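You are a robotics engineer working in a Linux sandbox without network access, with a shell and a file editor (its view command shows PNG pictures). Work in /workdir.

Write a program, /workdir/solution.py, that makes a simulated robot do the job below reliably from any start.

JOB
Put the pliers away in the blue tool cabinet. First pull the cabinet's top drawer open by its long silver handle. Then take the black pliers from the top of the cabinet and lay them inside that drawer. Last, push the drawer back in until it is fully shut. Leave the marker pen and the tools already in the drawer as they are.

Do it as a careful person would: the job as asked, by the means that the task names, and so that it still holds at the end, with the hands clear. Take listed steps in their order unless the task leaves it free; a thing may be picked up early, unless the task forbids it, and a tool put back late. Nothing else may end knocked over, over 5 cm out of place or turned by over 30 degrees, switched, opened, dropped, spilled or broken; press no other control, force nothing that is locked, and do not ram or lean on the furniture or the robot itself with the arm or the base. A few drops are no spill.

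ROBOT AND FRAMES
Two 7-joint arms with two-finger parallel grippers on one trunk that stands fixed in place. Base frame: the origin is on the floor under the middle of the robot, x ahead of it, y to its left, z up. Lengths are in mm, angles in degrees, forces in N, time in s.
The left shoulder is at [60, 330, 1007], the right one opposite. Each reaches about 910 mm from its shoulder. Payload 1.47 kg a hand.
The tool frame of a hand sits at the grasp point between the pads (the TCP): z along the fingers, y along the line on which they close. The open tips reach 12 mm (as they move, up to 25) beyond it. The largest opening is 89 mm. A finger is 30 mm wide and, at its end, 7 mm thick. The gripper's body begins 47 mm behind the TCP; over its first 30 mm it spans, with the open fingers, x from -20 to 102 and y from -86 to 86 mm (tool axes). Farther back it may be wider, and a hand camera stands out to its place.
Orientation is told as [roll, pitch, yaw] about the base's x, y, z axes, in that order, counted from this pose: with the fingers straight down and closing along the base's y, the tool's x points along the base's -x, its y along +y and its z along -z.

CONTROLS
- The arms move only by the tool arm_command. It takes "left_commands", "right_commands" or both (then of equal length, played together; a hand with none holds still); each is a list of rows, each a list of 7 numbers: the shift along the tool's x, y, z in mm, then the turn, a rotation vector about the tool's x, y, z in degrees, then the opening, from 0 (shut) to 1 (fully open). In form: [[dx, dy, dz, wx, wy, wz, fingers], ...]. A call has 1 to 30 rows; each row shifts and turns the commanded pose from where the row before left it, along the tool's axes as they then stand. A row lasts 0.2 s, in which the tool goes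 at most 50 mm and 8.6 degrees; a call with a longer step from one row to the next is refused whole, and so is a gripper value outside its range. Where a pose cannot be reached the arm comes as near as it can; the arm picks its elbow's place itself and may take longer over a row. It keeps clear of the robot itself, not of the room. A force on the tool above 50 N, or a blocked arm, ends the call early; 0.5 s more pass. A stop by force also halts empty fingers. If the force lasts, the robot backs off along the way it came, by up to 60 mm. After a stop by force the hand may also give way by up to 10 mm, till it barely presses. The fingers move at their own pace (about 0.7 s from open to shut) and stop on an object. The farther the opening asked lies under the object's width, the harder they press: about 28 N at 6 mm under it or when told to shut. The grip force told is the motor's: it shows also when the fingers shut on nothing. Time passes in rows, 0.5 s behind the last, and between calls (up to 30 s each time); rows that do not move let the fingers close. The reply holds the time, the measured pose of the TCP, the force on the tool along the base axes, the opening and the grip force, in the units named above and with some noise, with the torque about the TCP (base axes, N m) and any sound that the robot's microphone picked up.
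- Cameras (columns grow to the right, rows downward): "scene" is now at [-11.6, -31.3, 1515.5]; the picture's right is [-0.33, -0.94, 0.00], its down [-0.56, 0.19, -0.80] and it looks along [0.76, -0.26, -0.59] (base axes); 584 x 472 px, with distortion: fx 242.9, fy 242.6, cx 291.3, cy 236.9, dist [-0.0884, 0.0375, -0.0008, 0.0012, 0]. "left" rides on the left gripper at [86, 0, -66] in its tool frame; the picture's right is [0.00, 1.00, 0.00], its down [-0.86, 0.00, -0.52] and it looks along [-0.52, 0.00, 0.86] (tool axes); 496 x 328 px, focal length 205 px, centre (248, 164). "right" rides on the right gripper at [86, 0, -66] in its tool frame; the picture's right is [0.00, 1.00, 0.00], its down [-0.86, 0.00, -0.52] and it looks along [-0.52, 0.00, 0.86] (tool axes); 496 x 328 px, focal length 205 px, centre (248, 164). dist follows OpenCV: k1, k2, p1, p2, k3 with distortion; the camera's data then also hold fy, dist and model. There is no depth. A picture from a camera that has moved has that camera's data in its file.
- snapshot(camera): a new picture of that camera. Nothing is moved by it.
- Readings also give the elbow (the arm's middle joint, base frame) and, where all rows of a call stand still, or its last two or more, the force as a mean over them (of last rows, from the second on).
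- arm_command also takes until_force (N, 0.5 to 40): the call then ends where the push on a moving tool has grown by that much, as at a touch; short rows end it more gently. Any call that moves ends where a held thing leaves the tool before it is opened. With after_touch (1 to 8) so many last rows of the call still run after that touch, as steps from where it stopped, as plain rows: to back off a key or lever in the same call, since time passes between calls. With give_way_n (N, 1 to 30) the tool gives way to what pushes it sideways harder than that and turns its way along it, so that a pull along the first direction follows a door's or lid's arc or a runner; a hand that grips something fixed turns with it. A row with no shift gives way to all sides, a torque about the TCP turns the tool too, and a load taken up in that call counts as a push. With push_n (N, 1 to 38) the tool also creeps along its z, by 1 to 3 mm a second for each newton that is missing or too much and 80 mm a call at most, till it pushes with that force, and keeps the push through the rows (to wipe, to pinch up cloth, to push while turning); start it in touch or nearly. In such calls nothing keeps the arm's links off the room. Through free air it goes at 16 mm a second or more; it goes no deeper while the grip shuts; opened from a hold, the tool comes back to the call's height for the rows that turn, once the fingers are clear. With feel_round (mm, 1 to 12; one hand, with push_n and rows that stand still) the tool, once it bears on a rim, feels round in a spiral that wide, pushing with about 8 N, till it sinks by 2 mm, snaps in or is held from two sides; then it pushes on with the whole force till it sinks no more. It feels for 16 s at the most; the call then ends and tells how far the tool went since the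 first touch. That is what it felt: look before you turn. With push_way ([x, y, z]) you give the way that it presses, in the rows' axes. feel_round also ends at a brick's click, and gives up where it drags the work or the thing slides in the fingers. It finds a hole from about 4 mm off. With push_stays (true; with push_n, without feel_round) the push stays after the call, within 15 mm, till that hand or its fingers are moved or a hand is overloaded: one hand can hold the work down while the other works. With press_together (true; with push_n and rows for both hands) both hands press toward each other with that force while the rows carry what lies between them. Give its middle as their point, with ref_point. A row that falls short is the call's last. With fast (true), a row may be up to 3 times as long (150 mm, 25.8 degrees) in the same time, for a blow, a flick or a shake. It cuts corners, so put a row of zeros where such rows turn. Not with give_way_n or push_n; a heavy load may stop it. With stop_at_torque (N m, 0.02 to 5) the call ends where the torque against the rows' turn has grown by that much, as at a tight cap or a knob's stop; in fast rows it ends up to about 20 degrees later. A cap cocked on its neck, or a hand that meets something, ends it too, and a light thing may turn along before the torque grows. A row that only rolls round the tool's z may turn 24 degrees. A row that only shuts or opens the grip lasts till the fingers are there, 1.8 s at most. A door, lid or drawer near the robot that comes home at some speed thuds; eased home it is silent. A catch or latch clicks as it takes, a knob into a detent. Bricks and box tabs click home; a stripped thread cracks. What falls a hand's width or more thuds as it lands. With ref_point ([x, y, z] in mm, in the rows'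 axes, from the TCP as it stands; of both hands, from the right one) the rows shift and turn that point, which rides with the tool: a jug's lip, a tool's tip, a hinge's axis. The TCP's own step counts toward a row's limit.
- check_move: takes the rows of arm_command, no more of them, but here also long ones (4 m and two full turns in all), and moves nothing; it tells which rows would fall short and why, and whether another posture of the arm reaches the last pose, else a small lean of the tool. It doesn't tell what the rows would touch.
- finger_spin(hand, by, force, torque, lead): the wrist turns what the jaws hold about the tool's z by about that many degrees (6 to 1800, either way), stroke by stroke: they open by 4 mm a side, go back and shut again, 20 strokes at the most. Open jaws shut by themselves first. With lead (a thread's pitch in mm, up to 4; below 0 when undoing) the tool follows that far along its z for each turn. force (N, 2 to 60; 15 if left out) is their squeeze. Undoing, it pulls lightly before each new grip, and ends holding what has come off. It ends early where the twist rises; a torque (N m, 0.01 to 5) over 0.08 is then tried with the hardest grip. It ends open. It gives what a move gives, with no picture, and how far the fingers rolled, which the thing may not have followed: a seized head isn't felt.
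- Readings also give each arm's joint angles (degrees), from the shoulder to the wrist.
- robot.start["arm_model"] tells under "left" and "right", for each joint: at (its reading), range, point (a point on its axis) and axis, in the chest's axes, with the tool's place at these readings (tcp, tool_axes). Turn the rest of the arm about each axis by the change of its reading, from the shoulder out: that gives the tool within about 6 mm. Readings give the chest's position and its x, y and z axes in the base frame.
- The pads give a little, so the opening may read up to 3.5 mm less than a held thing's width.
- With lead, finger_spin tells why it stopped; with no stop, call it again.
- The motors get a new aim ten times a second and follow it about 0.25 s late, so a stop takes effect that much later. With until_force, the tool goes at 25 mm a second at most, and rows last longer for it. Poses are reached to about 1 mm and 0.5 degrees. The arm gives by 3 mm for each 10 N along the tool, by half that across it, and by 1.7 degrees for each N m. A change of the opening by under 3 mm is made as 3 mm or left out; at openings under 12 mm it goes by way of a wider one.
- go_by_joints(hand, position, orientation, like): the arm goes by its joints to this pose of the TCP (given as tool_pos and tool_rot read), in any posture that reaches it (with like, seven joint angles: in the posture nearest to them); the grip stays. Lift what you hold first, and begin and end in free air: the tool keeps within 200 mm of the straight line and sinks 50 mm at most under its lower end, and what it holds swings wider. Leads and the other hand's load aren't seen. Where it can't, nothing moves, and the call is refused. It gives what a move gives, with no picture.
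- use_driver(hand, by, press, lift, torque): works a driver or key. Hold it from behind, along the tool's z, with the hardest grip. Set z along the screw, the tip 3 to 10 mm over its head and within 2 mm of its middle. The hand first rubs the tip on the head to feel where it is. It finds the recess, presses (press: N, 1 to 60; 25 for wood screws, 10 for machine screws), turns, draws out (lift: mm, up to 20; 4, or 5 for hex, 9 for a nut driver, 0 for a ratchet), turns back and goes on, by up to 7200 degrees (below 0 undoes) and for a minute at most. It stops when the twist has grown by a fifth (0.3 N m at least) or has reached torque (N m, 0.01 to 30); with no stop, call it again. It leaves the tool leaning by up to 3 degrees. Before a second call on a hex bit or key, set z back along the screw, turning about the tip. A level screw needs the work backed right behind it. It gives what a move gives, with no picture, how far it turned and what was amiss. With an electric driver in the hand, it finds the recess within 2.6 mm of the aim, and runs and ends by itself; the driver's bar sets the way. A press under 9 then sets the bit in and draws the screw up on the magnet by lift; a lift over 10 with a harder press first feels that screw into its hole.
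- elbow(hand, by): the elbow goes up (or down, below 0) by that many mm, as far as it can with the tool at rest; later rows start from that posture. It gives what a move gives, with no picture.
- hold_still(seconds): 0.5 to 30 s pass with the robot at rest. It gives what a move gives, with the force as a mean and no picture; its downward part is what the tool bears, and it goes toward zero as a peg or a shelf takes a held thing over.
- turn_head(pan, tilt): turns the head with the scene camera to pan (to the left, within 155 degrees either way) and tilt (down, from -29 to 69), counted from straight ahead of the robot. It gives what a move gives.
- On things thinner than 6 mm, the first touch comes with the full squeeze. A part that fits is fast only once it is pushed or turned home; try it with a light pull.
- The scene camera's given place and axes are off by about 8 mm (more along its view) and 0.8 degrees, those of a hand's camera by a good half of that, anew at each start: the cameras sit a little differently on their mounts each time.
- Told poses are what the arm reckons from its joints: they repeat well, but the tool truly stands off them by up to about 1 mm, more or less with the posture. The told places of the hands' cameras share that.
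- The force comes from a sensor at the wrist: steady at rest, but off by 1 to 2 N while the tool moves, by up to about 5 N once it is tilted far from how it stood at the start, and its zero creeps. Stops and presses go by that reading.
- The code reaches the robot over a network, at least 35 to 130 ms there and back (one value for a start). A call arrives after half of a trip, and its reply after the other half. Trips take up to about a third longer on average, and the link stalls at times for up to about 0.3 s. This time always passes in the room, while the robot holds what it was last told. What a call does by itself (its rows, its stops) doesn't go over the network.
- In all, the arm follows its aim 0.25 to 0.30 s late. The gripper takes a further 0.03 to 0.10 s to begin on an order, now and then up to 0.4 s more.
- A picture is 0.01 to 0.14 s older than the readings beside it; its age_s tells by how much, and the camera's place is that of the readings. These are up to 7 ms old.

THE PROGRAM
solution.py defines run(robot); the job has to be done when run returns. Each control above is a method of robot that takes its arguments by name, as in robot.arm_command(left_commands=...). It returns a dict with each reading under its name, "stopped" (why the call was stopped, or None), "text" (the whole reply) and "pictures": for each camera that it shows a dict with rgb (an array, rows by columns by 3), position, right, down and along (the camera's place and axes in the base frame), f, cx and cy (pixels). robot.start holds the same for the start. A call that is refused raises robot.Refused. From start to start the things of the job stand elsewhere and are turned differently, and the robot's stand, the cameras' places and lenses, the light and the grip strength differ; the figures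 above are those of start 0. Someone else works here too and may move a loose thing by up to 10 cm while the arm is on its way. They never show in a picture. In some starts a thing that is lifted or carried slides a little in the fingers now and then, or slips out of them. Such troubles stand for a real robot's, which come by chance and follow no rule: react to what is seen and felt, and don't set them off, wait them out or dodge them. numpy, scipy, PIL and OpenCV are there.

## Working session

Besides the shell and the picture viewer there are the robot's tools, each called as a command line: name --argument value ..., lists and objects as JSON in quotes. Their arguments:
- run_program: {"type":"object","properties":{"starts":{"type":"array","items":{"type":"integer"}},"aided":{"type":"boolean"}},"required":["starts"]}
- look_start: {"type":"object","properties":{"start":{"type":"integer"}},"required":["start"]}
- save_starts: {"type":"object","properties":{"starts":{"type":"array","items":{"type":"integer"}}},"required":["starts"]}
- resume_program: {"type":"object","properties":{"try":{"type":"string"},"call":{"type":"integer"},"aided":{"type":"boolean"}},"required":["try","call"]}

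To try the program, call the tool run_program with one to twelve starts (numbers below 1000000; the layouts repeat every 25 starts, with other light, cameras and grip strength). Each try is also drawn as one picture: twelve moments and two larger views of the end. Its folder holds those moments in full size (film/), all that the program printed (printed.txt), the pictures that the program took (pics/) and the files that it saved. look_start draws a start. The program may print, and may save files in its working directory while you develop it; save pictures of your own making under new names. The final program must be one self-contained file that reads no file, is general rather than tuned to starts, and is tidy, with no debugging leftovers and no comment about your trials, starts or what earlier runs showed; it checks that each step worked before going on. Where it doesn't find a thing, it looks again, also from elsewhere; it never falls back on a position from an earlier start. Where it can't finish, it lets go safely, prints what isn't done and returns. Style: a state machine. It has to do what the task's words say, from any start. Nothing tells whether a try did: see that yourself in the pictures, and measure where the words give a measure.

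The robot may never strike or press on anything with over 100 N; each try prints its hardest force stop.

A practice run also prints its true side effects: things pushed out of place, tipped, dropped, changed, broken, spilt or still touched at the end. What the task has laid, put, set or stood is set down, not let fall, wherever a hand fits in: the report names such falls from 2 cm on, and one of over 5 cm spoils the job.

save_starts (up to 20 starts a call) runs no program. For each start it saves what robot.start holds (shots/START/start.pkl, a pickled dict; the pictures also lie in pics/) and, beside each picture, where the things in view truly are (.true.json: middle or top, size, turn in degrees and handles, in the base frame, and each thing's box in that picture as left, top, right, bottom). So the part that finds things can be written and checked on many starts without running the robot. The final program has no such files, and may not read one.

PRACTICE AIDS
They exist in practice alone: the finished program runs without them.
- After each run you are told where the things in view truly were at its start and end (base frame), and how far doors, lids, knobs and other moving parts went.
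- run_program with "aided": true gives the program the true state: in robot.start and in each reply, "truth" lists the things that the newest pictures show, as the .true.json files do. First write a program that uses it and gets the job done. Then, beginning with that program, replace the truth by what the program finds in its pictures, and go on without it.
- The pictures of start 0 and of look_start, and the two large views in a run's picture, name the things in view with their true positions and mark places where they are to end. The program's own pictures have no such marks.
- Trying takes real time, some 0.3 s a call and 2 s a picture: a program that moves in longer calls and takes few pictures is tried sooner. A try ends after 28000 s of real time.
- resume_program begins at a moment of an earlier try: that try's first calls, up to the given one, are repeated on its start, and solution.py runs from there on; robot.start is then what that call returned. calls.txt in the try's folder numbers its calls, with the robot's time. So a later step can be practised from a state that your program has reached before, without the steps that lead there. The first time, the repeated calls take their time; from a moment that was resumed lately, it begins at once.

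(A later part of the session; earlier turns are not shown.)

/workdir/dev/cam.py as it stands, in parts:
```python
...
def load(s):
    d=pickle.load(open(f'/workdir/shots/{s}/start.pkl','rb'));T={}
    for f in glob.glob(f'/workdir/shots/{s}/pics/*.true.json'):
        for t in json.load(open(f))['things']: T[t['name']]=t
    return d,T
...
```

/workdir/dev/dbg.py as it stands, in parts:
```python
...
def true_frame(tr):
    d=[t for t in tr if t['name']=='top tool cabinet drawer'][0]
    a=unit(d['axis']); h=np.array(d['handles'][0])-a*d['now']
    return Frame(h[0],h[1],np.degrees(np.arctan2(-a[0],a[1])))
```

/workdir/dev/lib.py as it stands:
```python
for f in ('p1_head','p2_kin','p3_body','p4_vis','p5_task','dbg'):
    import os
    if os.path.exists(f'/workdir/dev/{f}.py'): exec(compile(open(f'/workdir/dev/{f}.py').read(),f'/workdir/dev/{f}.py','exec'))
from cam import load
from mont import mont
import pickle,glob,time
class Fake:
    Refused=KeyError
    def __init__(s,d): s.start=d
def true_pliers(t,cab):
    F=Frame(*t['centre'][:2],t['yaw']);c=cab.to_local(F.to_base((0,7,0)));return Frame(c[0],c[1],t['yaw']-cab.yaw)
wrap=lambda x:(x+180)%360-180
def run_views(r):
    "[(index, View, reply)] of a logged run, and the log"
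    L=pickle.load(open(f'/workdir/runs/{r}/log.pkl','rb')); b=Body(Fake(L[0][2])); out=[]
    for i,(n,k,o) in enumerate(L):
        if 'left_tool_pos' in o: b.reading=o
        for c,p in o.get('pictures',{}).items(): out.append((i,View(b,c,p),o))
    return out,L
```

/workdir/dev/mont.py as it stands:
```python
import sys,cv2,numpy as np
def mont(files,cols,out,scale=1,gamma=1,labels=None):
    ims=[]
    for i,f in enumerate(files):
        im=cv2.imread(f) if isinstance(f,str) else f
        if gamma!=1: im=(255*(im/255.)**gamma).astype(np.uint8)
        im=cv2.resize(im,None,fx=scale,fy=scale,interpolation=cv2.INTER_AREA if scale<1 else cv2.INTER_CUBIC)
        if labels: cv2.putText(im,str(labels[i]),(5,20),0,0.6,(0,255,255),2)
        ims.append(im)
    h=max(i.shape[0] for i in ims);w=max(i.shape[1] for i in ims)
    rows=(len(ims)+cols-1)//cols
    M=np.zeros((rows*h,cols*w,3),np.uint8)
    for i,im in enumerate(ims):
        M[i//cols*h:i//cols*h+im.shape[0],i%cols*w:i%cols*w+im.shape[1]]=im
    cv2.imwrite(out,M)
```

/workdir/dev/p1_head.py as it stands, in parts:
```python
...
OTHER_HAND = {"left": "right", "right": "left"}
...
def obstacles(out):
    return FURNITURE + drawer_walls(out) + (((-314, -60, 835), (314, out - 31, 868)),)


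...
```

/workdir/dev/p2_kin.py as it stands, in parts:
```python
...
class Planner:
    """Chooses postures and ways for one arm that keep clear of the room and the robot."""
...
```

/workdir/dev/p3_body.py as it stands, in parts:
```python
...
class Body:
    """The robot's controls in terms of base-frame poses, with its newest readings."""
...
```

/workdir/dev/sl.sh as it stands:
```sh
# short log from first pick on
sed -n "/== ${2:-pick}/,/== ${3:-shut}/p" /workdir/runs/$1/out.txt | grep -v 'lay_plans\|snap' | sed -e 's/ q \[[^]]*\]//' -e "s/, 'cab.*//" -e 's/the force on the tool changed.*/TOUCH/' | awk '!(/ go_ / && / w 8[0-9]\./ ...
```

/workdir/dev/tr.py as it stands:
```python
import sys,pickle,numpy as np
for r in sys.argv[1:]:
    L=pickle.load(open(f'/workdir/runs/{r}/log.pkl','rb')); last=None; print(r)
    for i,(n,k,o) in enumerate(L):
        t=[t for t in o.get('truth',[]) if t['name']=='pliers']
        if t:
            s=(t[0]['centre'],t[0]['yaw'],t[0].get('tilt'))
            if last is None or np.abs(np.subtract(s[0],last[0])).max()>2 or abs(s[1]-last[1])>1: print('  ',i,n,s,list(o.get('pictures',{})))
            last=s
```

run_program --starts '[6,7,12,13,14,15,16,17,18,23]' --aided true

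```text
start 6: the program ran to its end; ended at 194 s after 94 calls; force stops 0; side effects: none; picture: runs/012_start6/film.png
truly, at the start (base frame, mm): top tool cabinet drawer middle [825.0, -47.0, 872.0], slid to 0.0 (shut 0.0, open 375.0); pliers middle [917.0, -173.0, 968.0], turned 23.0 degrees; marker middle [703.0, -235.0, 968.0], turned 45.0 degrees
truly, at the end (base frame, mm): top tool cabinet drawer middle [825.0, -47.0, 872.0], slid to -0.0 (shut 0.0, open 375.0); hard plastic tile mould middle [399.0, 753.0, 911.0], turned -41.0 degrees
truly, parts that move: top tool cabinet drawer slides from 0 (shut) to 375 (open) mm: 0 at the start, 0 to 312.8 on the way, -0 at the end; bottom right fittings cabinet drawer slides from 0 (shut) to 125 (open) mm: 0 at the start, 0 to 0 on the way, 0 at the end; top right fittings cabinet drawer slides from 0 (shut) to 125 (open) mm: 0 at the start, 0 to 0 on the way, 0 at the end; bottom middle fittings cabinet drawer slides from 0 (shut) to 125 (open) mm: 0 at the start, 0 to 0 on the way, 0 at the end; top middle fittings cabinet drawer slides from 0 (shut) to 125 (open) mm: 0 at the start, 0 to 0 on the way, 0 at the end; bottom left fittings cabinet drawer slides from 0 (shut) to 125 (open) mm: 0 at the start, 0 to 0 on the way, 0 at the end; top left fittings cabinet drawer slides from 0 (shut) to 125 (open) mm: 0 at the start, 0 to 0 on the way, 0 at the end; second tool cabinet drawer slides from 0 (shut) to 375 (open) mm: 0 at the start, 0 to 0 on the way, 0 at the end
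The pliers are in the drawer and it is shut.

start 7: the program ran to its end; ended at 184 s after 80 calls; force stops 0; side effects: none; picture: runs/012_start7/film.png
truly, at the start (base frame, mm): top tool cabinet drawer middle [700.0, -367.0, 872.0], slid to 0.0 (shut 0.0, open 375.0); pliers middle [618.0, -396.0, 968.0], turned 7.0 degrees; marker middle [481.0, -413.0, 968.0], turned 0.0 degrees; marker cap middle [481.0, -465.0, 968.0], turned 0.0 degrees
truly, at the end (base frame, mm): top tool cabinet drawer middle [700.0, -367.0, 872.0], slid to -0.0 (shut 0.0, open 375.0); marker cap middle [481.0, -465.0, 968.0], turned 0.0 degrees; marker middle [481.0, -413.0, 968.0], turned 0.0 degrees; bottom right fittings cabinet drawer middle [594.0, -614.0, 1282.0], slid to 0.0 (shut 0.0, open 125.0); top right fittings cabinet drawer middle [594.0, -614.0, 1363.0], slid to 0.0 (shut 0.0, open 125.0)
truly, parts that move: top tool cabinet drawer slides from 0 (shut) to 375 (open) mm: 0 at the start, 0 to 310.9 on the way, -0 at the end; second tool cabinet drawer slides from 0 (shut) to 375 (open) mm: 0 at the start, 0 to 0 on the way, 0 at the end; third tool cabinet drawer slides from 0 (shut) to 375 (open) mm: 0 at the start, 0 to 0 on the way, 0 at the end; fourth tool cabinet drawer slides from 0 (shut) to 375 (open) mm: 0 at the start, 0 to 0 on the way, 0 at the end; bottom right fittings cabinet drawer slides from 0 (shut) to 125 (open) mm: 0 at the start, 0 to 0 on the way, 0 at the end; top right fittings cabinet drawer slides from 0 (shut) to 125 (open) mm: 0 at the start, 0 to 0 on the way, 0 at the end
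The pliers are in the drawer and it is shut.

start 12: the program ran to its end; ended at 207 s after 88 calls; force stops 0; side effects: none; picture: runs/012_start12/film.png
truly, at the start (base frame, mm): top tool cabinet drawer middle [700.0, -317.0, 872.0], slid to 0.0 (shut 0.0, open 375.0); pliers middle [665.0, -311.0, 968.0], turned -49.0 degrees; marker middle [481.0, -363.0, 968.0], turned 0.0 degrees; marker cap middle [481.0, -415.0, 968.0], turned 0.0 degrees; bottom right fittings cabinet drawer middle [594.0, -564.0, 1282.0], slid to 0.0 (shut 0.0, open 125.0)
truly, at the end (base frame, mm): top tool cabinet drawer middle [700.0, -317.0, 872.0], slid to -0.0 (shut 0.0, open 375.0); marker cap middle [481.0, -415.0, 968.0], turned 0.0 degrees; bottom right fittings cabinet drawer middle [594.0, -564.0, 1282.0], slid to 0.0 (shut 0.0, open 125.0); marker middle [481.0, -363.0, 968.0], turned 0.0 degrees; top right fittings cabinet drawer middle [594.0, -564.0, 1363.0], slid to 0.0 (shut 0.0, open 125.0)
truly, parts that move: top tool cabinet drawer slides from 0 (shut) to 375 (open) mm: 0 at the start, 0 to 311.2 on the way, -0 at the end; bottom right fittings cabinet drawer slides from 0 (shut) to 125 (open) mm: 0 at the start, 0 to 0 on the way, 0 at the end; second tool cabinet drawer slides from 0 (shut) to 375 (open) mm: 0 at the start, 0 to 0 on the way, 0 at the end; third tool cabinet drawer slides from 0 (shut) to 375 (open) mm: 0 at the start, 0 to 0 on the way, 0 at the end; fourth tool cabinet drawer slides from 0 (shut) to 375 (open) mm: 0 at the start, 0 to 0 on the way, 0 at the end; top right fittings cabinet drawer slides from 0 (shut) to 125 (open) mm: 0 at the start, 0 to 0 on the way, 0 at the end
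Trying to take the pliers: the fingers did not get down beside them.
The pliers are in the drawer and it is shut.

start 13: the program ran to its end; ended at 178 s after 83 calls; force stops 0; side effects: none; picture: runs/012_start13/film.png
truly, at the start (base frame, mm): top tool cabinet drawer middle [700.0, -367.0, 872.0], slid to 0.0 (shut 0.0, open 375.0); pliers middle [813.0, -385.0, 968.0], turned 33.0 degrees; marker middle [481.0, -413.0, 968.0], turned 0.0 degrees; marker cap middle [481.0, -465.0, 968.0], turned 0.0 degrees; bottom right fittings cabinet drawer middle [594.0, -614.0, 1282.0], slid to 0.0 (shut 0.0, open 125.0)
truly, at the end (base frame, mm): top tool cabinet drawer middle [700.0, -367.0, 872.0], slid to -0.0 (shut 0.0, open 375.0); marker cap middle [481.0, -465.0, 968.0], turned 0.0 degrees; marker middle [481.0, -413.0, 968.0], turned 0.0 degrees; bottom right fittings cabinet drawer middle [594.0, -614.0, 1282.0], slid to 0.0 (shut 0.0, open 125.0); top right fittings cabinet drawer middle [594.0, -614.0, 1363.0], slid to 0.0 (shut 0.0, open 125.0)
truly, parts that move: top tool cabinet drawer slides from 0 (shut) to 375 (open) mm: 0 at the start, 0 to 310.3 on the way, -0 at the end; bottom right fittings cabinet drawer slides from 0 (shut) to 125 (open) mm: 0 at the start, 0 to 0 on the way, 0 at the end; second tool cabinet drawer slides from 0 (shut) to 375 (open) mm: 0 at the start, 0 to 0 on the way, 0 at the end; third tool cabinet drawer slides from 0 (shut) to 375 (open) mm: 0 at the start, 0 to 0 on the way, 0 at the end; fourth tool cabinet drawer slides from 0 (shut) to 375 (open) mm: 0 at the start, 0 to 0 on the way, 0 at the end; top right fittings cabinet drawer slides from 0 (shut) to 125 (open) mm: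 0 at the start, 0 to 0 on the way, 0 at the end
The pliers are in the drawer and it is shut.

start 14: the program ran to its end; ended at 173 s after 81 calls; force stops 0; side effects: none; picture: runs/012_start14/film.png
truly, at the start (base frame, mm): top tool cabinet drawer middle [700.0, -267.0, 872.0], slid to 0.0 (shut 0.0, open 375.0); pliers middle [793.0, -413.0, 968.0], turned -32.0 degrees; marker middle [481.0, -313.0, 968.0], turned 0.0 degrees; marker cap middle [481.0, -365.0, 968.0], turned 0.0 degrees
truly, at the end (base frame, mm): top tool cabinet drawer middle [700.0, -267.0, 872.0], slid to -0.0 (shut 0.0, open 375.0); bottom right fittings cabinet drawer middle [594.0, -514.0, 1282.0], slid to 0.0 (shut 0.0, open 125.0); marker cap middle [481.0, -365.0, 968.0], turned 0.0 degrees; top right fittings cabinet drawer middle [594.0, -514.0, 1363.0], slid to 0.0 (shut 0.0, open 125.0); marker middle [481.0, -313.0, 968.0], turned 0.0 degrees
truly, parts that move: top tool cabinet drawer slides from 0 (shut) to 375 (open) mm: 0 at the start, 0 to 310.2 on the way, -0 at the end; top middle fittings cabinet drawer slides from 0 (shut) to 125 (open) mm: 0 at the start, 0 to 0 on the way, 0 at the end; top left fittings cabinet drawer slides from 0 (shut) to 125 (open) mm: 0 at the start, 0 to 0 on the way, 0 at the end; second tool cabinet drawer slides from 0 (shut) to 375 (open) mm: 0 at the start, 0 to 0 on the way, 0 at the end; third tool cabinet drawer slides from 0 (shut) to 375 (open) mm: 0 at the start, 0 to 0 on the way, 0 at the end; fourth tool cabinet drawer slides from 0 (shut) to 375 (open) mm: 0 at the start, 0 to 0 on the way, 0 at the end; bottom right fittings cabinet drawer slides from 0 (shut) to 125 (open) mm: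 0 at the start, 0 to 0 on the way, 0 at the end; top right fittings cabinet drawer slides from 0 (shut) to 125 (open) mm: 0 at the start, 0 to 0 on the way, 0 at the end
The pliers are in the drawer and it is shut.

start 15: the program ran to its end; ended at 182 s after 83 calls; force stops 0; side effects: none; picture: runs/012_start15/film.png
truly, at the start (base frame, mm): top tool cabinet drawer middle [700.0, -367.0, 872.0], slid to 0.0 (shut 0.0, open 375.0); pliers middle [792.0, -335.0, 968.0], turned 46.0 degrees; marker middle [481.0, -413.0, 968.0], turned 0.0 degrees; marker cap middle [481.0, -465.0, 968.0], turned 0.0 degrees
truly, at the end (base frame, mm): top tool cabinet drawer middle [700.0, -367.0, 872.0], slid to -0.0 (shut 0.0, open 375.0); marker cap middle [481.0, -465.0, 968.0], turned 0.0 degrees; marker middle [481.0, -413.0, 968.0], turned 0.0 degrees; bottom right fittings cabinet drawer middle [594.0, -614.0, 1282.0], slid to 0.0 (shut 0.0, open 125.0); top right fittings cabinet drawer middle [594.0, -614.0, 1363.0], slid to 0.0 (shut 0.0, open 125.0)
truly, parts that move: top tool cabinet drawer slides from 0 (shut) to 375 (open) mm: 0 at the start, 0 to 311.6 on the way, -0 at the end; bottom right fittings cabinet drawer slides from 0 (shut) to 125 (open) mm: 0 at the start, 0 to 0 on the way, 0 at the end; top right fittings cabinet drawer slides from 0 (shut) to 125 (open) mm: 0 at the start, 0 to 0 on the way, 0 at the end; bottom middle fittings cabinet drawer slides from 0 (shut) to 125 (open) mm: 0 at the start, 0 to 0 on the way, 0 at the end; top middle fittings cabinet drawer slides from 0 (shut) to 125 (open) mm: 0 at the start, 0 to 0 on the way, 0 at the end; bottom left fittings cabinet drawer slides from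 0 (shut) to 125 (open) mm: 0 at the start, 0 to 0 on the way, 0 at the end; second tool cabinet drawer slides from 0 (shut) to 375 (open) mm: 0 at the start, 0 to 0 on the way, 0 at the end; third tool cabinet drawer slides from 0 (shut) to 375 (open) mm: 0 at the start, 0 to 0 on the way, 0 at the end
The pliers are in the drawer and it is shut.

start 16: the program ran to its end; ended at 218 s after 97 calls; force stops 0; side effects: none; picture: runs/012_start16/film.png
truly, at the start (base frame, mm): top tool cabinet drawer middle [700.0, -267.0, 872.0], slid to 0.0 (shut 0.0, open 375.0); pliers middle [745.0, -322.0, 968.0], turned -164.0 degrees; marker middle [481.0, -313.0, 968.0], turned 0.0 degrees; marker cap middle [481.0, -365.0, 968.0], turned 0.0 degrees; bottom right fittings cabinet drawer middle [594.0, -514.0, 1282.0], slid to 0.0 (shut 0.0, open 125.0); top right fittings cabinet drawer middle [594.0, -514.0, 1363.0], slid to 0.0 (shut 0.0, open 125.0)
truly, at the end (base frame, mm): top tool cabinet drawer middle [700.0, -267.0, 872.0], slid to -0.0 (shut 0.0, open 375.0); bottom right fittings cabinet drawer middle [594.0, -514.0, 1282.0], slid to 0.0 (shut 0.0, open 125.0); marker cap middle [481.0, -365.0, 968.0], turned 0.0 degrees; top right fittings cabinet drawer middle [594.0, -514.0, 1363.0], slid to 0.0 (shut 0.0, open 125.0); marker middle [481.0, -313.0, 968.0], turned 0.0 degrees
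truly, parts that move: top tool cabinet drawer slides from 0 (shut) to 375 (open) mm: 0 at the start, 0 to 311.9 on the way, -0 at the end; bottom right fittings cabinet drawer slides from 0 (shut) to 125 (open) mm: 0 at the start, 0 to 0 on the way, 0 at the end; top right fittings cabinet drawer slides from 0 (shut) to 125 (open) mm: 0 at the start, 0 to 0 on the way, 0 at the end; bottom middle fittings cabinet drawer slides from 0 (shut) to 125 (open) mm: 0 at the start, 0 to 0 on the way, 0 at the end; top middle fittings cabinet drawer slides from 0 (shut) to 125 (open) mm: 0 at the start, 0 to 0 on the way, 0 at the end; bottom left fittings cabinet drawer slides from 0 (shut) to 125 (open) mm: 0 at the start, 0 to 0 on the way, 0 at the end; top left fittings cabinet drawer slides from 0 (shut) to 125 (open) mm: 0 at the start, 0 to 0 on the way, 0 at the end; second tool cabinet drawer slides from 0 (shut) to 375 (open) mm: 0 at the start, 0 to 0 on the way, 0 at the end
Trying to lay the pliers in the drawer: they slipped out on the way.
The pliers are in the drawer and it is shut.

start 17: the program ran to its end; ended at 327 s after 138 calls; force stops 0; side effects: none; picture: runs/012_start17/film.png
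truly, at the start (base frame, mm): top tool cabinet drawer middle [700.0, -367.0, 872.0], slid to 0.0 (shut 0.0, open 375.0); pliers middle [695.0, -535.0, 968.0], turned -170.0 degrees; marker cap middle [481.0, -465.0, 968.0], turned 0.0 degrees; bottom right fittings cabinet drawer middle [594.0, -614.0, 1282.0], slid to 0.0 (shut 0.0, open 125.0); marker middle [481.0, -413.0, 968.0], turned 0.0 degrees; top right fittings cabinet drawer middle [594.0, -614.0, 1363.0], slid to 0.0 (shut 0.0, open 125.0)
truly, at the end (base frame, mm): top tool cabinet drawer middle [700.0, -367.0, 872.0], slid to -0.0 (shut 0.0, open 375.0); marker cap middle [481.0, -465.0, 968.0], turned 0.0 degrees; marker middle [481.0, -413.0, 968.0], turned 0.0 degrees; bottom right fittings cabinet drawer middle [594.0, -614.0, 1282.0], slid to 0.0 (shut 0.0, open 125.0); top right fittings cabinet drawer middle [594.0, -614.0, 1363.0], slid to 0.0 (shut 0.0, open 125.0)
truly, parts that move: top tool cabinet drawer slides from 0 (shut) to 375 (open) mm: 0 at the start, 0 to 311.7 on the way, -0 at the end; bottom right fittings cabinet drawer slides from 0 (shut) to 125 (open) mm: 0 at the start, 0 to 0 on the way, 0 at the end; top right fittings cabinet drawer slides from 0 (shut) to 125 (open) mm: 0 at the start, 0 to 0 on the way, 0 at the end; bottom middle fittings cabinet drawer slides from 0 (shut) to 125 (open) mm: 0 at the start, 0 to 0 on the way, 0 at the end; top middle fittings cabinet drawer slides from 0 (shut) to 125 (open) mm: 0 at the start, 0 to 0 on the way, 0 at the end; bottom left fittings cabinet drawer slides from 0 (shut) to 125 (open) mm: 0 at the start, 0 to 0 on the way, 0 at the end; top left fittings cabinet drawer slides from 0 (shut) to 125 (open) mm: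 0 at the start, 0 to 0 on the way, 0 at the end; second tool cabinet drawer slides from 0 (shut) to 375 (open) mm: 0 at the start, 0 to 0 on the way, 0 at the end
Trying to take the pliers: they slipped out as they were lifted.
Trying to take the pliers: they slipped out as they were lifted.
Trying to take the pliers: they no longer show where they were.
The pliers are in the drawer and it is shut.

start 18: the program ran to its end; ended at 183 s after 75 calls; force stops 0; side effects: none; picture: runs/012_start18/film.png
truly, at the start (base frame, mm): top tool cabinet drawer middle [755.0, 236.0, 872.0], slid to 0.0 (shut 0.0, open 375.0); pliers middle [648.0, 181.0, 968.0], turned 85.0 degrees
truly, at the end (base frame, mm): top tool cabinet drawer middle [755.0, 236.0, 872.0], slid to -0.0 (shut 0.0, open 375.0); pliers middle [911.0, 333.0, 860.0], turned 131.0 degrees
truly, parts that move: top tool cabinet drawer slides from 0 (shut) to 375 (open) mm: 0 at the start, 0 to 310.5 on the way, -0 at the end; bottom right fittings cabinet drawer slides from 0 (shut) to 125 (open) mm: 0 at the start, 0 to 0 on the way, 0 at the end; bottom middle fittings cabinet drawer slides from 0 (shut) to 125 (open) mm: 0 at the start, 0 to 0 on the way, 0 at the end; top right fittings cabinet drawer slides from 0 (shut) to 125 (open) mm: 0 at the start, 0 to 0 on the way, 0 at the end; top middle fittings cabinet drawer slides from 0 (shut) to 125 (open) mm: 0 at the start, 0 to 0 on the way, 0 at the end; bottom left fittings cabinet drawer slides from 0 (shut) to 125 (open) mm: 0 at the start, 0 to 0 on the way, 0 at the end; top left fittings cabinet drawer slides from 0 (shut) to 125 (open) mm: 0 at the start, 0 to 0 on the way, 0 at the end; second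 tool cabinet drawer slides from 0 (shut) to 375 (open) mm: 0 at the start, 0 to 0 on the way, 0 at the end
Trying to take the pliers: the fingers did not get down beside them.
The pliers are in the drawer and it is shut.

start 23: the program ran to its end; ended at 152 s after 68 calls; force stops 0; side effects: none; picture: runs/012_start23/film.png
truly, at the start (base frame, mm): top tool cabinet drawer middle [755.0, 306.0, 872.0], slid to 0.0 (shut 0.0, open 375.0); pliers middle [715.0, 199.0, 968.0], turned 13.0 degrees
truly, at the end (base frame, mm): top tool cabinet drawer middle [755.0, 306.0, 872.0], slid to -0.0 (shut 0.0, open 375.0); pliers middle [697.0, 189.0, 860.0], turned 153.0 degrees
truly, parts that move: top tool cabinet drawer slides from 0 (shut) to 375 (open) mm: 0 at the start, 0 to 312.1 on the way, -0 at the end; bottom right fittings cabinet drawer slides from 0 (shut) to 125 (open) mm: 0 at the start, 0 to 0 on the way, 0 at the end; top right fittings cabinet drawer slides from 0 (shut) to 125 (open) mm: 0 at the start, 0 to 0 on the way, 0 at the end; bottom middle fittings cabinet drawer slides from 0 (shut) to 125 (open) mm: 0 at the start, 0 to 0 on the way, 0 at the end; top middle fittings cabinet drawer slides from 0 (shut) to 125 (open) mm: 0 at the start, 0 to 0 on the way, 0 at the end; bottom left fittings cabinet drawer slides from 0 (shut) to 125 (open) mm: 0 at the start, 0 to 0 on the way, 0 at the end; top left fittings cabinet drawer slides from 0 (shut) to 125 (open) mm: 0 at the start, 0 to 0 on the way, 0 at the end; second tool cabinet drawer slides from 0 (shut) to 375 (open) mm: 0 at the start, 0 to 0 on the way, 0 at the end
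The pliers are in the drawer and it is shut.
```

```bash
cd /workdir/dev; cat > sm.py <<'E'
import sys,pickle,glob,re,numpy as np
for d in sorted(glob.glob('/workdir/runs/'+sys.argv[1]+'*')):
    L=pickle.load(open(d+'/log.pkl','rb')); first={};last={}
    for n,k,o in L:
        for t in o.get('truth',[]): first.setdefault(t['name'],t); last[t['name']]=t
    txt=open(d+'/out.txt').read()
    F=max(np.linalg.norm(o[h+'_force']) for n,k,o in L if 'left_force' in o for h in('left','right'))
    p=last.get('pliers')
    print(d[14:],p and (p['centre'][2],p['tilt']),'Fmax %.0f'%F,'match',re.findall(r'# match (\S+ \S+) .*d (\S+) yaw (\S+)',txt),'low',re.findall(r'# lower (\S+)',txt),'feel',[round(float(x),1) for x in re.findall(r'# feel_handle (\S+)',txt)],
      'w',re.findall(r' w ([45]\d\.\d) 2\d\.\d.*\n== lay',txt),set(re.findall(r'heard: \w+',txt))-{'heard: click'} or '', 'dq',max(map(int,re.findall(r'dq (\d+)',txt))))
E
python3 sm.py 012; for s in 17 18; do echo ---- $s; sh sl.sh 012_start$s | grep -v '^  '; done; python3 tr.py 012_start18 012_start16 012_start12| head -40;  sh sl.sh 012_start18 | head -9
```

```text
012_start12 (860.0, 1) Fmax 13 match [('0.68 0.93', '4.2', '0.3')] low ['-0.9'] feel [2.0, -0.1] w ['51.3']  dq 12
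012_start13 (860.0, 1) Fmax 5 match [('0.88 0.98', '0.4', '0.2')] low ['-1.0'] feel [-1.6, 0.1] w ['53.3']  dq 5
012_start14 (860.0, 1) Fmax 6 match [('0.83 0.96', '0.2', '0.5')] low ['1.7'] feel [-1.8, -0.2] w ['53.3']  dq 6
012_start15 (860.0, 1) Fmax 7 match [('0.86 0.98', '1.1', '0.5')] low ['-1.4'] feel [1.4, -0.2] w ['53.0']  dq 12
012_start16 (860.0, 1) Fmax 11 match [('0.78 0.57', '0.9', '0.3'), ('0.83 0.83', '0.6', '-0.1')] low ['-0.7'] feel [0.6, -0.8] w ['53.1', '54.5']  dq 4
012_start17 (860.0, 1) Fmax 6 match [('0.86 0.99', '0.9', '-0.1'), ('0.66 0.34', '5.5', '-0.5'), ('0.66 0.33', '5.8', '-0.3')] low ['-1.7'] feel [0.5, 0.2] w ['53.0']  dq 22
012_start18 (860.0, 1) Fmax 7 match [('0.76 0.56', '0.4', '-0.1')] low ['-0.7'] feel [-3.7, 0.9] w ['49.2']  dq 13
012_start23 (860.0, 1) Fmax 8 match [('0.84 0.97', '0.9', '-0.1')] low ['-0.7'] feel [1.1, -0.2] w ['52.9']  dq 5
012_start6 (860.0, 1) Fmax 7 match [('0.79 1.0', '0.3', '0.3')] low ['-1.1'] feel [1.2, -0.2] w ['54.7']  dq 37
012_start7 (860.0, 1) Fmax 8 match [('0.8 0.94', '0.5', '0.1')] low ['-0.6'] feel [-2.6, 0.2] w ['54.8']  dq 8
---- 17
== pick
# begin (4, 10.9, 'right', ([63.0, -0.0, 29.0], [-0.74, 0.0, -0.67], 25, 52)
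# find_pliers (0.86, ([-8.8, -335.1], 190.8), 1, 959.0) (3.9s)
# match 0.86 0.99 ([-9.5, -335.6], 190.8) d 0.9 yaw -0.1
Trying to take the pliers: they slipped out as they were lifted.
== find
# begin (193, 3.8, 'right', None
# find_pliers (0.83, ([-8.4, -334.9], 190.6), 0, 959.0) (3.7s)
# find_pliers (0.0, ([-300.0, -32.0], 348.0), 0, 852.0) (2.7s)
== pick
# begin (4, 10.2, 'right', ([-14.0, -0.0, 26.0], [-0.83, 0.0, -0.56], 54, 80)
# find_pliers (0.66, ([-8.0, -334.5], 190.0), 1, 959.0) (4.3s)
# match 0.66 0.34 ([-2.6, -333.5], 189.5) d 5.5 yaw -0.5
Trying to take the pliers: they slipped out as they were lifted.
== find
# begin (187, 3.7, 'right', None
# find_pliers (0.86, ([-1.6, -331.8], 193.8), 1, 959.0) (3.6s)
# find_pliers (0.39, ([189.5, 56.0], 156.0), 7, 852.0) (3.3s)
== pick
# begin (4, 11.3, 'right', ([-37.0, -0.0, 26.0], [-0.83, 0.0, -0.56], 54, 82)
# find_pliers (0.48, ([-3.8, -331.2], 193.9), 1, 959.0) (3.4s)
Trying to take the pliers: they no longer show where they were.
== find
# begin (193, 3.9, 'right', None
# find_pliers (0.84, ([-5.8, -332.1], 194.0), 0, 959.0) (3.8s)
# find_pliers (0.0, ([-300.0, -32.0], 348.0), 0, 852.0) (2.7s)
== pick
# begin (4, 10.4, 'right', ([-14.0, -0.0, 26.0], [-0.83, 0.0, -0.56], 54, 80)
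# find_pliers (0.67, ([-4.9, -331.3], 193.6), 1, 959.0) (3.8s)
# match 0.66 0.33 ([0.6, -329.7], 193.4) d 5.8 yaw -0.3
== lay
# lower -1.7 (0.0s)
== check
# find_pliers (0.67, ([-132.5, 86.3], 176.8), 1, 852.0) (2.0s)
== shut_drawer
---- 18
== pick
# begin (1, 1.3, 'left', ([-27.0, -0.0, 25.0], [-0.14, 0.0, -0.99], 54, 80)
# find_pliers (0.87, ([-119.0, -117.0], 40.0), 0, 959.0) (2.8s)
Trying to take the pliers: the fingers did not get down beside them.
== find
# begin (705, 1.1, 'left', None
# find_pliers (0.88, ([-67.0, -176.7], 40.4), 25, 959.0) (3.5s)
# find_pliers (0.58, ([-89.5, 195.9], 335.4), 0, 852.0) (3.3s)
== pick
# begin (1, 5.8, 'left', ([1.0, -0.0, 28.0], [-0.64, 0.0, -0.77], 51, 89)
# find_pliers (0.84, ([-66.7, -183.9], 40.6), 25, 959.0) (3.8s)
# match 0.76 0.56 ([-67.0, -184.2], 40.5) d 0.4 yaw -0.1
== lay
# lower -0.7 (0.0s)
== check
# find_pliers (0.88, ([168.3, 109.4], 86.4), 0, 852.0) (3.4s)
== shut_drawer
012_start18
   0 start ([648.0, 181.0, 968.0], 85.0, 1) ['scene', 'right', 'left']
   34 arm_command ([742.0, 178.0, 968.0], 98.0, 1) []
   47 arm_command ([739.0, 178.0, 968.0], 93.0, 1) []
   48 arm_command ([735.0, 178.0, 968.0], 91.0, 1) []
   49 arm_command ([735.0, 178.0, 1003.0], 91.0, 1) []
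   50 go_by_joints ([729.0, 232.0, 1003.0], 97.0, 1) []
   51 go_by_joints ([716.0, 339.0, 1003.0], 108.0, 1) []
   52 go_by_joints ([704.0, 446.0, 1004.0], 120.0, 1) []
   53 go_by_joints ([691.0, 552.0, 1004.0], 132.0, 1) []
   54 arm_command ([690.0, 554.0, 898.0], 131.0, 1) []
   55 arm_command ([690.0, 552.0, 869.0], 131.0, 1) []
   56 arm_command ([690.0, 553.0, 860.0], 131.0, 1) []
   67 arm_command ([911.0, 333.0, 860.0], 131.0, 1) []
012_start16
   0 start ([745.0, -322.0, 968.0], -164.0, 1) ['scene', 'right', 'left']
   50 arm_command ([744.0, -319.0, 1005.0], -162.0, 1) []
   51 go_by_joints ([715.0, -274.0, 1000.0], -149.0, 3) []
   52 go_by_joints ([683.0, -221.0, 968.0], -131.0, 1) []
   67 arm_command ([680.0, -219.0, 1004.0], -130.0, 1) []
   68 go_by_joints ([659.0, -188.0, 1004.0], -124.0, 1) []
   69 go_by_joints ([618.0, -122.0, 1004.0], -113.0, 1) []
   70 go_by_joints ([578.0, -57.0, 1004.0], -101.0, 1) []
   71 go_by_joints ([537.0, 11.0, 1004.0], -90.0, 1) []
   72 arm_command ([536.0, 10.0, 899.0], -90.0, 1) []
   73 arm_command ([537.0, 11.0, 869.0], -89.0, 1) []
   74 arm_command ([537.0, 12.0, 860.0], -90.0, 1) []
   88 arm_command ([537.0, -302.0, 860.0], -90.0, 1) []
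012_start12
   0 start ([665.0, -311.0, 968.0], -49.0, 1) ['scene', 'right', 'left']
   43 arm_command ([597.0, -298.0, 968.0], -72.0, 1) []
   55 arm_command ([607.0, -297.0, 968.0], -75.0, 1) []
   56 arm_command ([608.0, -296.0, 968.0], -79.0, 1) []
   57 arm_command ([607.0, -295.0, 1005.0], -79.0, 1) []
   58 go_by_joints ([595.0, -263.0, 1004.0], -74.0, 1) []
   59 go_by_joints ([573.0, -200.0, 1005.0], -62.0, 1) []
   60 go_by_joints ([550.0, -136.0, 1004.0], -51.0, 1) []
   61 go_by_joints ([528.0, -72.0, 1004.0], -40.0, 1) []
   62 arm_command ([529.0, -72.0, 898.0], -40.0, 1) []
   63 arm_command ([528.0, -72.0, 870.0], -39.0, 1) []
== pick
# begin (1, 1.3, 'left', ([-27.0, -0.0, 25.0], [-0.14, 0.0, -0.99], 54, 80)
# find_pliers (0.87, ([-119.0, -117.0], 40.0), 0, 959.0) (2.8s)
   32 arm l t 84.0 [641.9, 167.7, 1073.8] [0.0, 7.9, 85.2] F [-0.1, 0.1, 0.2] T [0.0, -0.02, -0.01] w 79.9 0.0   
   33 arm l t 84.9 [640.5, 168.3, 1074.0] [0.0, 7.9, 85.2] F [-0.1, 0.0, 0.2] T [0.01, -0.03, -0.01] w 79.9 0.1   
   34 arm l t 89.3 [640.6, 162.5, 990.2] [-0.2, 8.1, 85.2] F [-0.9, 0.2, 0.7] T [-0.02, -0.01, 0.0] w 79.9 0.1  row 5 (left hand): TOUCH
   35 arm l t 91.4 [641.5, 169.3, 1072.4] [-0.1, 8.1, 84.8] F [0.1, 0.4, -0.6] T [-0.07, -0.01, 0.0] w 79.9 0.0   
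Trying to take the pliers: the fingers did not get down beside them.
== find
```

```bash
cd /workdir/dev; sh sl.sh 012_start17 | grep -A4 '# match' | cut -c1-140; cat > dq.py <<'E'
from lib import *
import sys
for d in sorted(sum([glob.glob('/workdir/runs/'+a+'*') for a in sys.argv[1:]],[])):
    L=pickle.load(open(d+'/log.pkl','rb')); b=Body(Fake(L[0][2])); T=true_frame(L[0][2]['truth']); prev=L[0][2]; now=0; worst=(99,)
    for i,(n,k,o) in enumerate(L):
        for t in o['truth']:
            if t['name']=='top tool cabinet drawer': now=t['now']
        if n in('go_by_joints','arm_command'):
            h=k.get('hand') or ('left' if 'left_commands' in k else 'right'); q=np.array(o[h+'_joint angles']); p=np.array(prev[h+'_joint angles'])
            P=Planner(b.arms[h],q,b.arms[OTHER_HAND[h]],np.array(o[OTHER_HAND[h]+'_joint angles']),T,obstacles(now),None)
            if n=='go_by_joints':
                room=P.room(np.linspace(p,q,10)).min()
                if np.abs(q-k['like']).max()>12: print(d[14:],i,h,'from',p.round(),'like',np.round(k['like']),'got',q.round(),'room %.0f'%room,'dt %.1f'%(o['time']-prev['time']))
            else: room=P.room(q[None],tips=False).min()
            worst=min(worst,(round(room),i,n))
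        if 'left_tool_pos' in o: prev=o
    print(d[14:],worst)
E
python3 dq.py 012 007
```

```text
# match 0.86 0.99 ([-9.5, -335.6], 190.8) d 0.9 yaw -0.1
   50 arm r t 114.8 [632.7, -549.5, 988.4] [-0.4, 48.2, -169.3] F [-0.3, -0.2, 0.0] T [-0.02, -0.01, -0.04] w 30.0 0.1   
   51 arm r t 116.0 [632.6, -549.7, 988.4] [-0.4, 48.3, -169.2] F [-0.4, -0.5, 0.0] T [-0.04, -0.01, -0.08] w 25.0 28.4   
   52 arm r t 117.4 [633.1, -549.5, 1026.3] [-0.4, 48.2, -169.2] F [-0.4, 0.1, -0.1] T [-0.02, -0.03, -0.06] w 0.0 22.5  row 4 (right hand):
   53 hol r t 118.7 [633.4, -549.7, 1026.1] [-0.4, 48.2, -169.3] F [-0.1, 0.4, -0.1] T [-0.05, 0.01, -0.08] w 0.0 22.7   
--
# match 0.66 0.34 ([-2.6, -333.5], 189.5) d 5.5 yaw -0.5
   72 arm r t 164.6 [709.7, -534.9, 985.4] [-0.2, 56.0, -170.0] F [-0.1, -1.1, 0.5] T [-0.06, 0.01, -0.07] w 58.9 0.6   
   73 arm r t 166.3 [709.5, -535.4, 985.9] [-0.1, 55.8, -170.2] F [-0.6, -2.3, 2.2] T [-0.08, -0.08, -0.09] w 53.0 28.3   
   74 arm r t 168.0 [709.7, -534.2, 1023.2] [0.1, 55.9, -169.9] F [-0.7, 0.1, -0.2] T [-0.02, -0.05, -0.08] w 0.0 20.9  row 4 (right hand): 
   75 hol r t 169.3 [709.6, -534.6, 1023.2] [0.0, 55.9, -170.0] F [-0.7, 0.1, -0.1] T [-0.02, -0.04, -0.06] w 0.0 20.8   
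--
# match 0.66 0.33 ([0.6, -329.7], 193.4) d 5.8 yaw -0.3
   103 arm r t 255.1 [712.9, -531.3, 985.2] [0.0, 56.0, -166.5] F [-0.7, -0.4, 0.0] T [-0.02, -0.05, -0.08] w 58.9 0.9   
   104 arm r t 256.8 [712.6, -531.4, 985.7] [0.3, 56.0, -166.4] F [-1.8, -0.3, -0.3] T [-0.03, -0.02, -0.08] w 53.0 27.5   
   105 arm r t 258.2 [712.6, -531.1, 1023.2] [0.1, 55.9, -166.5] F [-0.7, 0.0, -2.5] T [0.0, -0.09, -0.07] w 53.0 27.2   
== lay
007_start0 (21, 62, 'go_by_joints')
007_start1 (20, 48, 'go_by_joints')
007_start10 5 right from [-12.  -8.  18.  85. -20.  96.  42.] like [-31.   4.  27.  71.  -9.  85.  41.] got [-17.   4.  12.  71.  -7.  85.  40.] room 38 dt 1.2
007_start10 (17, 49, 'go_by_joints')
007_start11 10 left from [ 66. -66. -54. 112. -13. 100. -89.] like [ 93. -79. -76. 122.   0.  66. -53.] got [ 90. -63. -80. 121.  17.  68. -67.] room 111 dt 1.7
007_start11 29 left from [ 72. -47. -44. 101. -25. 102. -63.] like [  56.  -70.  -26.  100.  -40.  140. -106.] got [  30.  -58.  -30.  104.  -32.  126. -127.] room 86 dt 2.3
007_start11 85 left from [ 92. -77. -77. 121.   2.  67. -55.] like [ 74. -75. -51. 111. -20. 104. -80.] got [  57.  -54.  -55.  112.   -4.   98. -100.] room 106 dt 1.8
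007_start11 (20, 57, 'go_by_joints')
007_start12 (32, 80, 'go_by_joints')
007_start3 (20, 57, 'go_by_joints')
007_start4 (23, 46, 'go_by_joints')
007_start5 70 left from [ 40. -52. -21. 109.  -3. 126. -93.] like [ 67. -74. -22.  98. -42. 148. -96.] got [  39.  -62.  -30.  103.  -35.  131. -120.] room 86 dt 1.4
007_start5 (20, 43, 'go_by_joints')
007_start6 (93, 1, 'go_by_joints')
007_start7 (32, 23, 'arm_command')
007_start8 (16, 82, 'go_by_joints')
007_start9 (20, 50, 'go_by_joints')
012_start12 4 right from [ 61. -14. -36.  86. -16.  99. -43.] like [ 63.   4. -52.  76. -20.  86.  55.] got [ 51.   3. -40.  76. -21.  86.  55.] room 112 dt 2.7
012_start12 (15, 58, 'go_by_joints')
012_start13 (19, 53, 'go_by_joints')
012_start14 (19, 52, 'go_by_joints')
012_start15 4 right from [ 67. -12. -43.  84. -15.  98. -45.] like [ 68.   3. -63.  77. -18.  83.  49.] got [ 56.   2. -51.  77. -20.  83.  50.] room 112 dt 2.6
012_start15 (18, 52, 'go_by_joints')
012_start16 (16, 68, 'go_by_joints')
012_start17 56 right from [-18.  -9.   7. 112.   7.  65. -34.] like [ -3.   4.   2.  94. -29.  62.   2.] got [-15.   4.  14.  94. -30.  63.   3.] room 40 dt 1.7
012_start17 78 right from [ -36.   43.   63.   74.   93.    5. -128.] like [ -39.   58.   90.   58.  101.   -5. -146.] got [ -37.   45.   68.   62.  111.    7. -134.] room 71 dt 2.0
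012_start17 (7, 112, 'arm_command')
012_start18 25 left from [-34.   7. -28.  86.  39. 114. -70.] like [-29.   1.  -0.  84.  21.  97. -71.] got [-16.   1. -13.  83.  22.  98. -71.] room 112 dt 1.3
012_start18 (20, 51, 'go_by_joints')
012_start23 (15, 43, 'go_by_joints')
012_start6 9 left from [ 56. -45. -25. 107. -19. 113. -91.] like [  46.  -66.  -28.  102.  -37.  135. -114.] got [   9.  -49.  -29.  106.  -24.  117. -142.] room 87 dt 5.2
012_start6 92 left from [ 34. -38. -18. 109.  20. 106. -98.] like [  46.  -66.  -28.  102.  -37.  135. -114.] got [   9.  -49.  -29.  106.  -24.  117. -142.] room 88 dt 2.5
012_start6 (18, 63, 'go_by_joints')
012_start7 (16, 50, 'go_by_joints')
```

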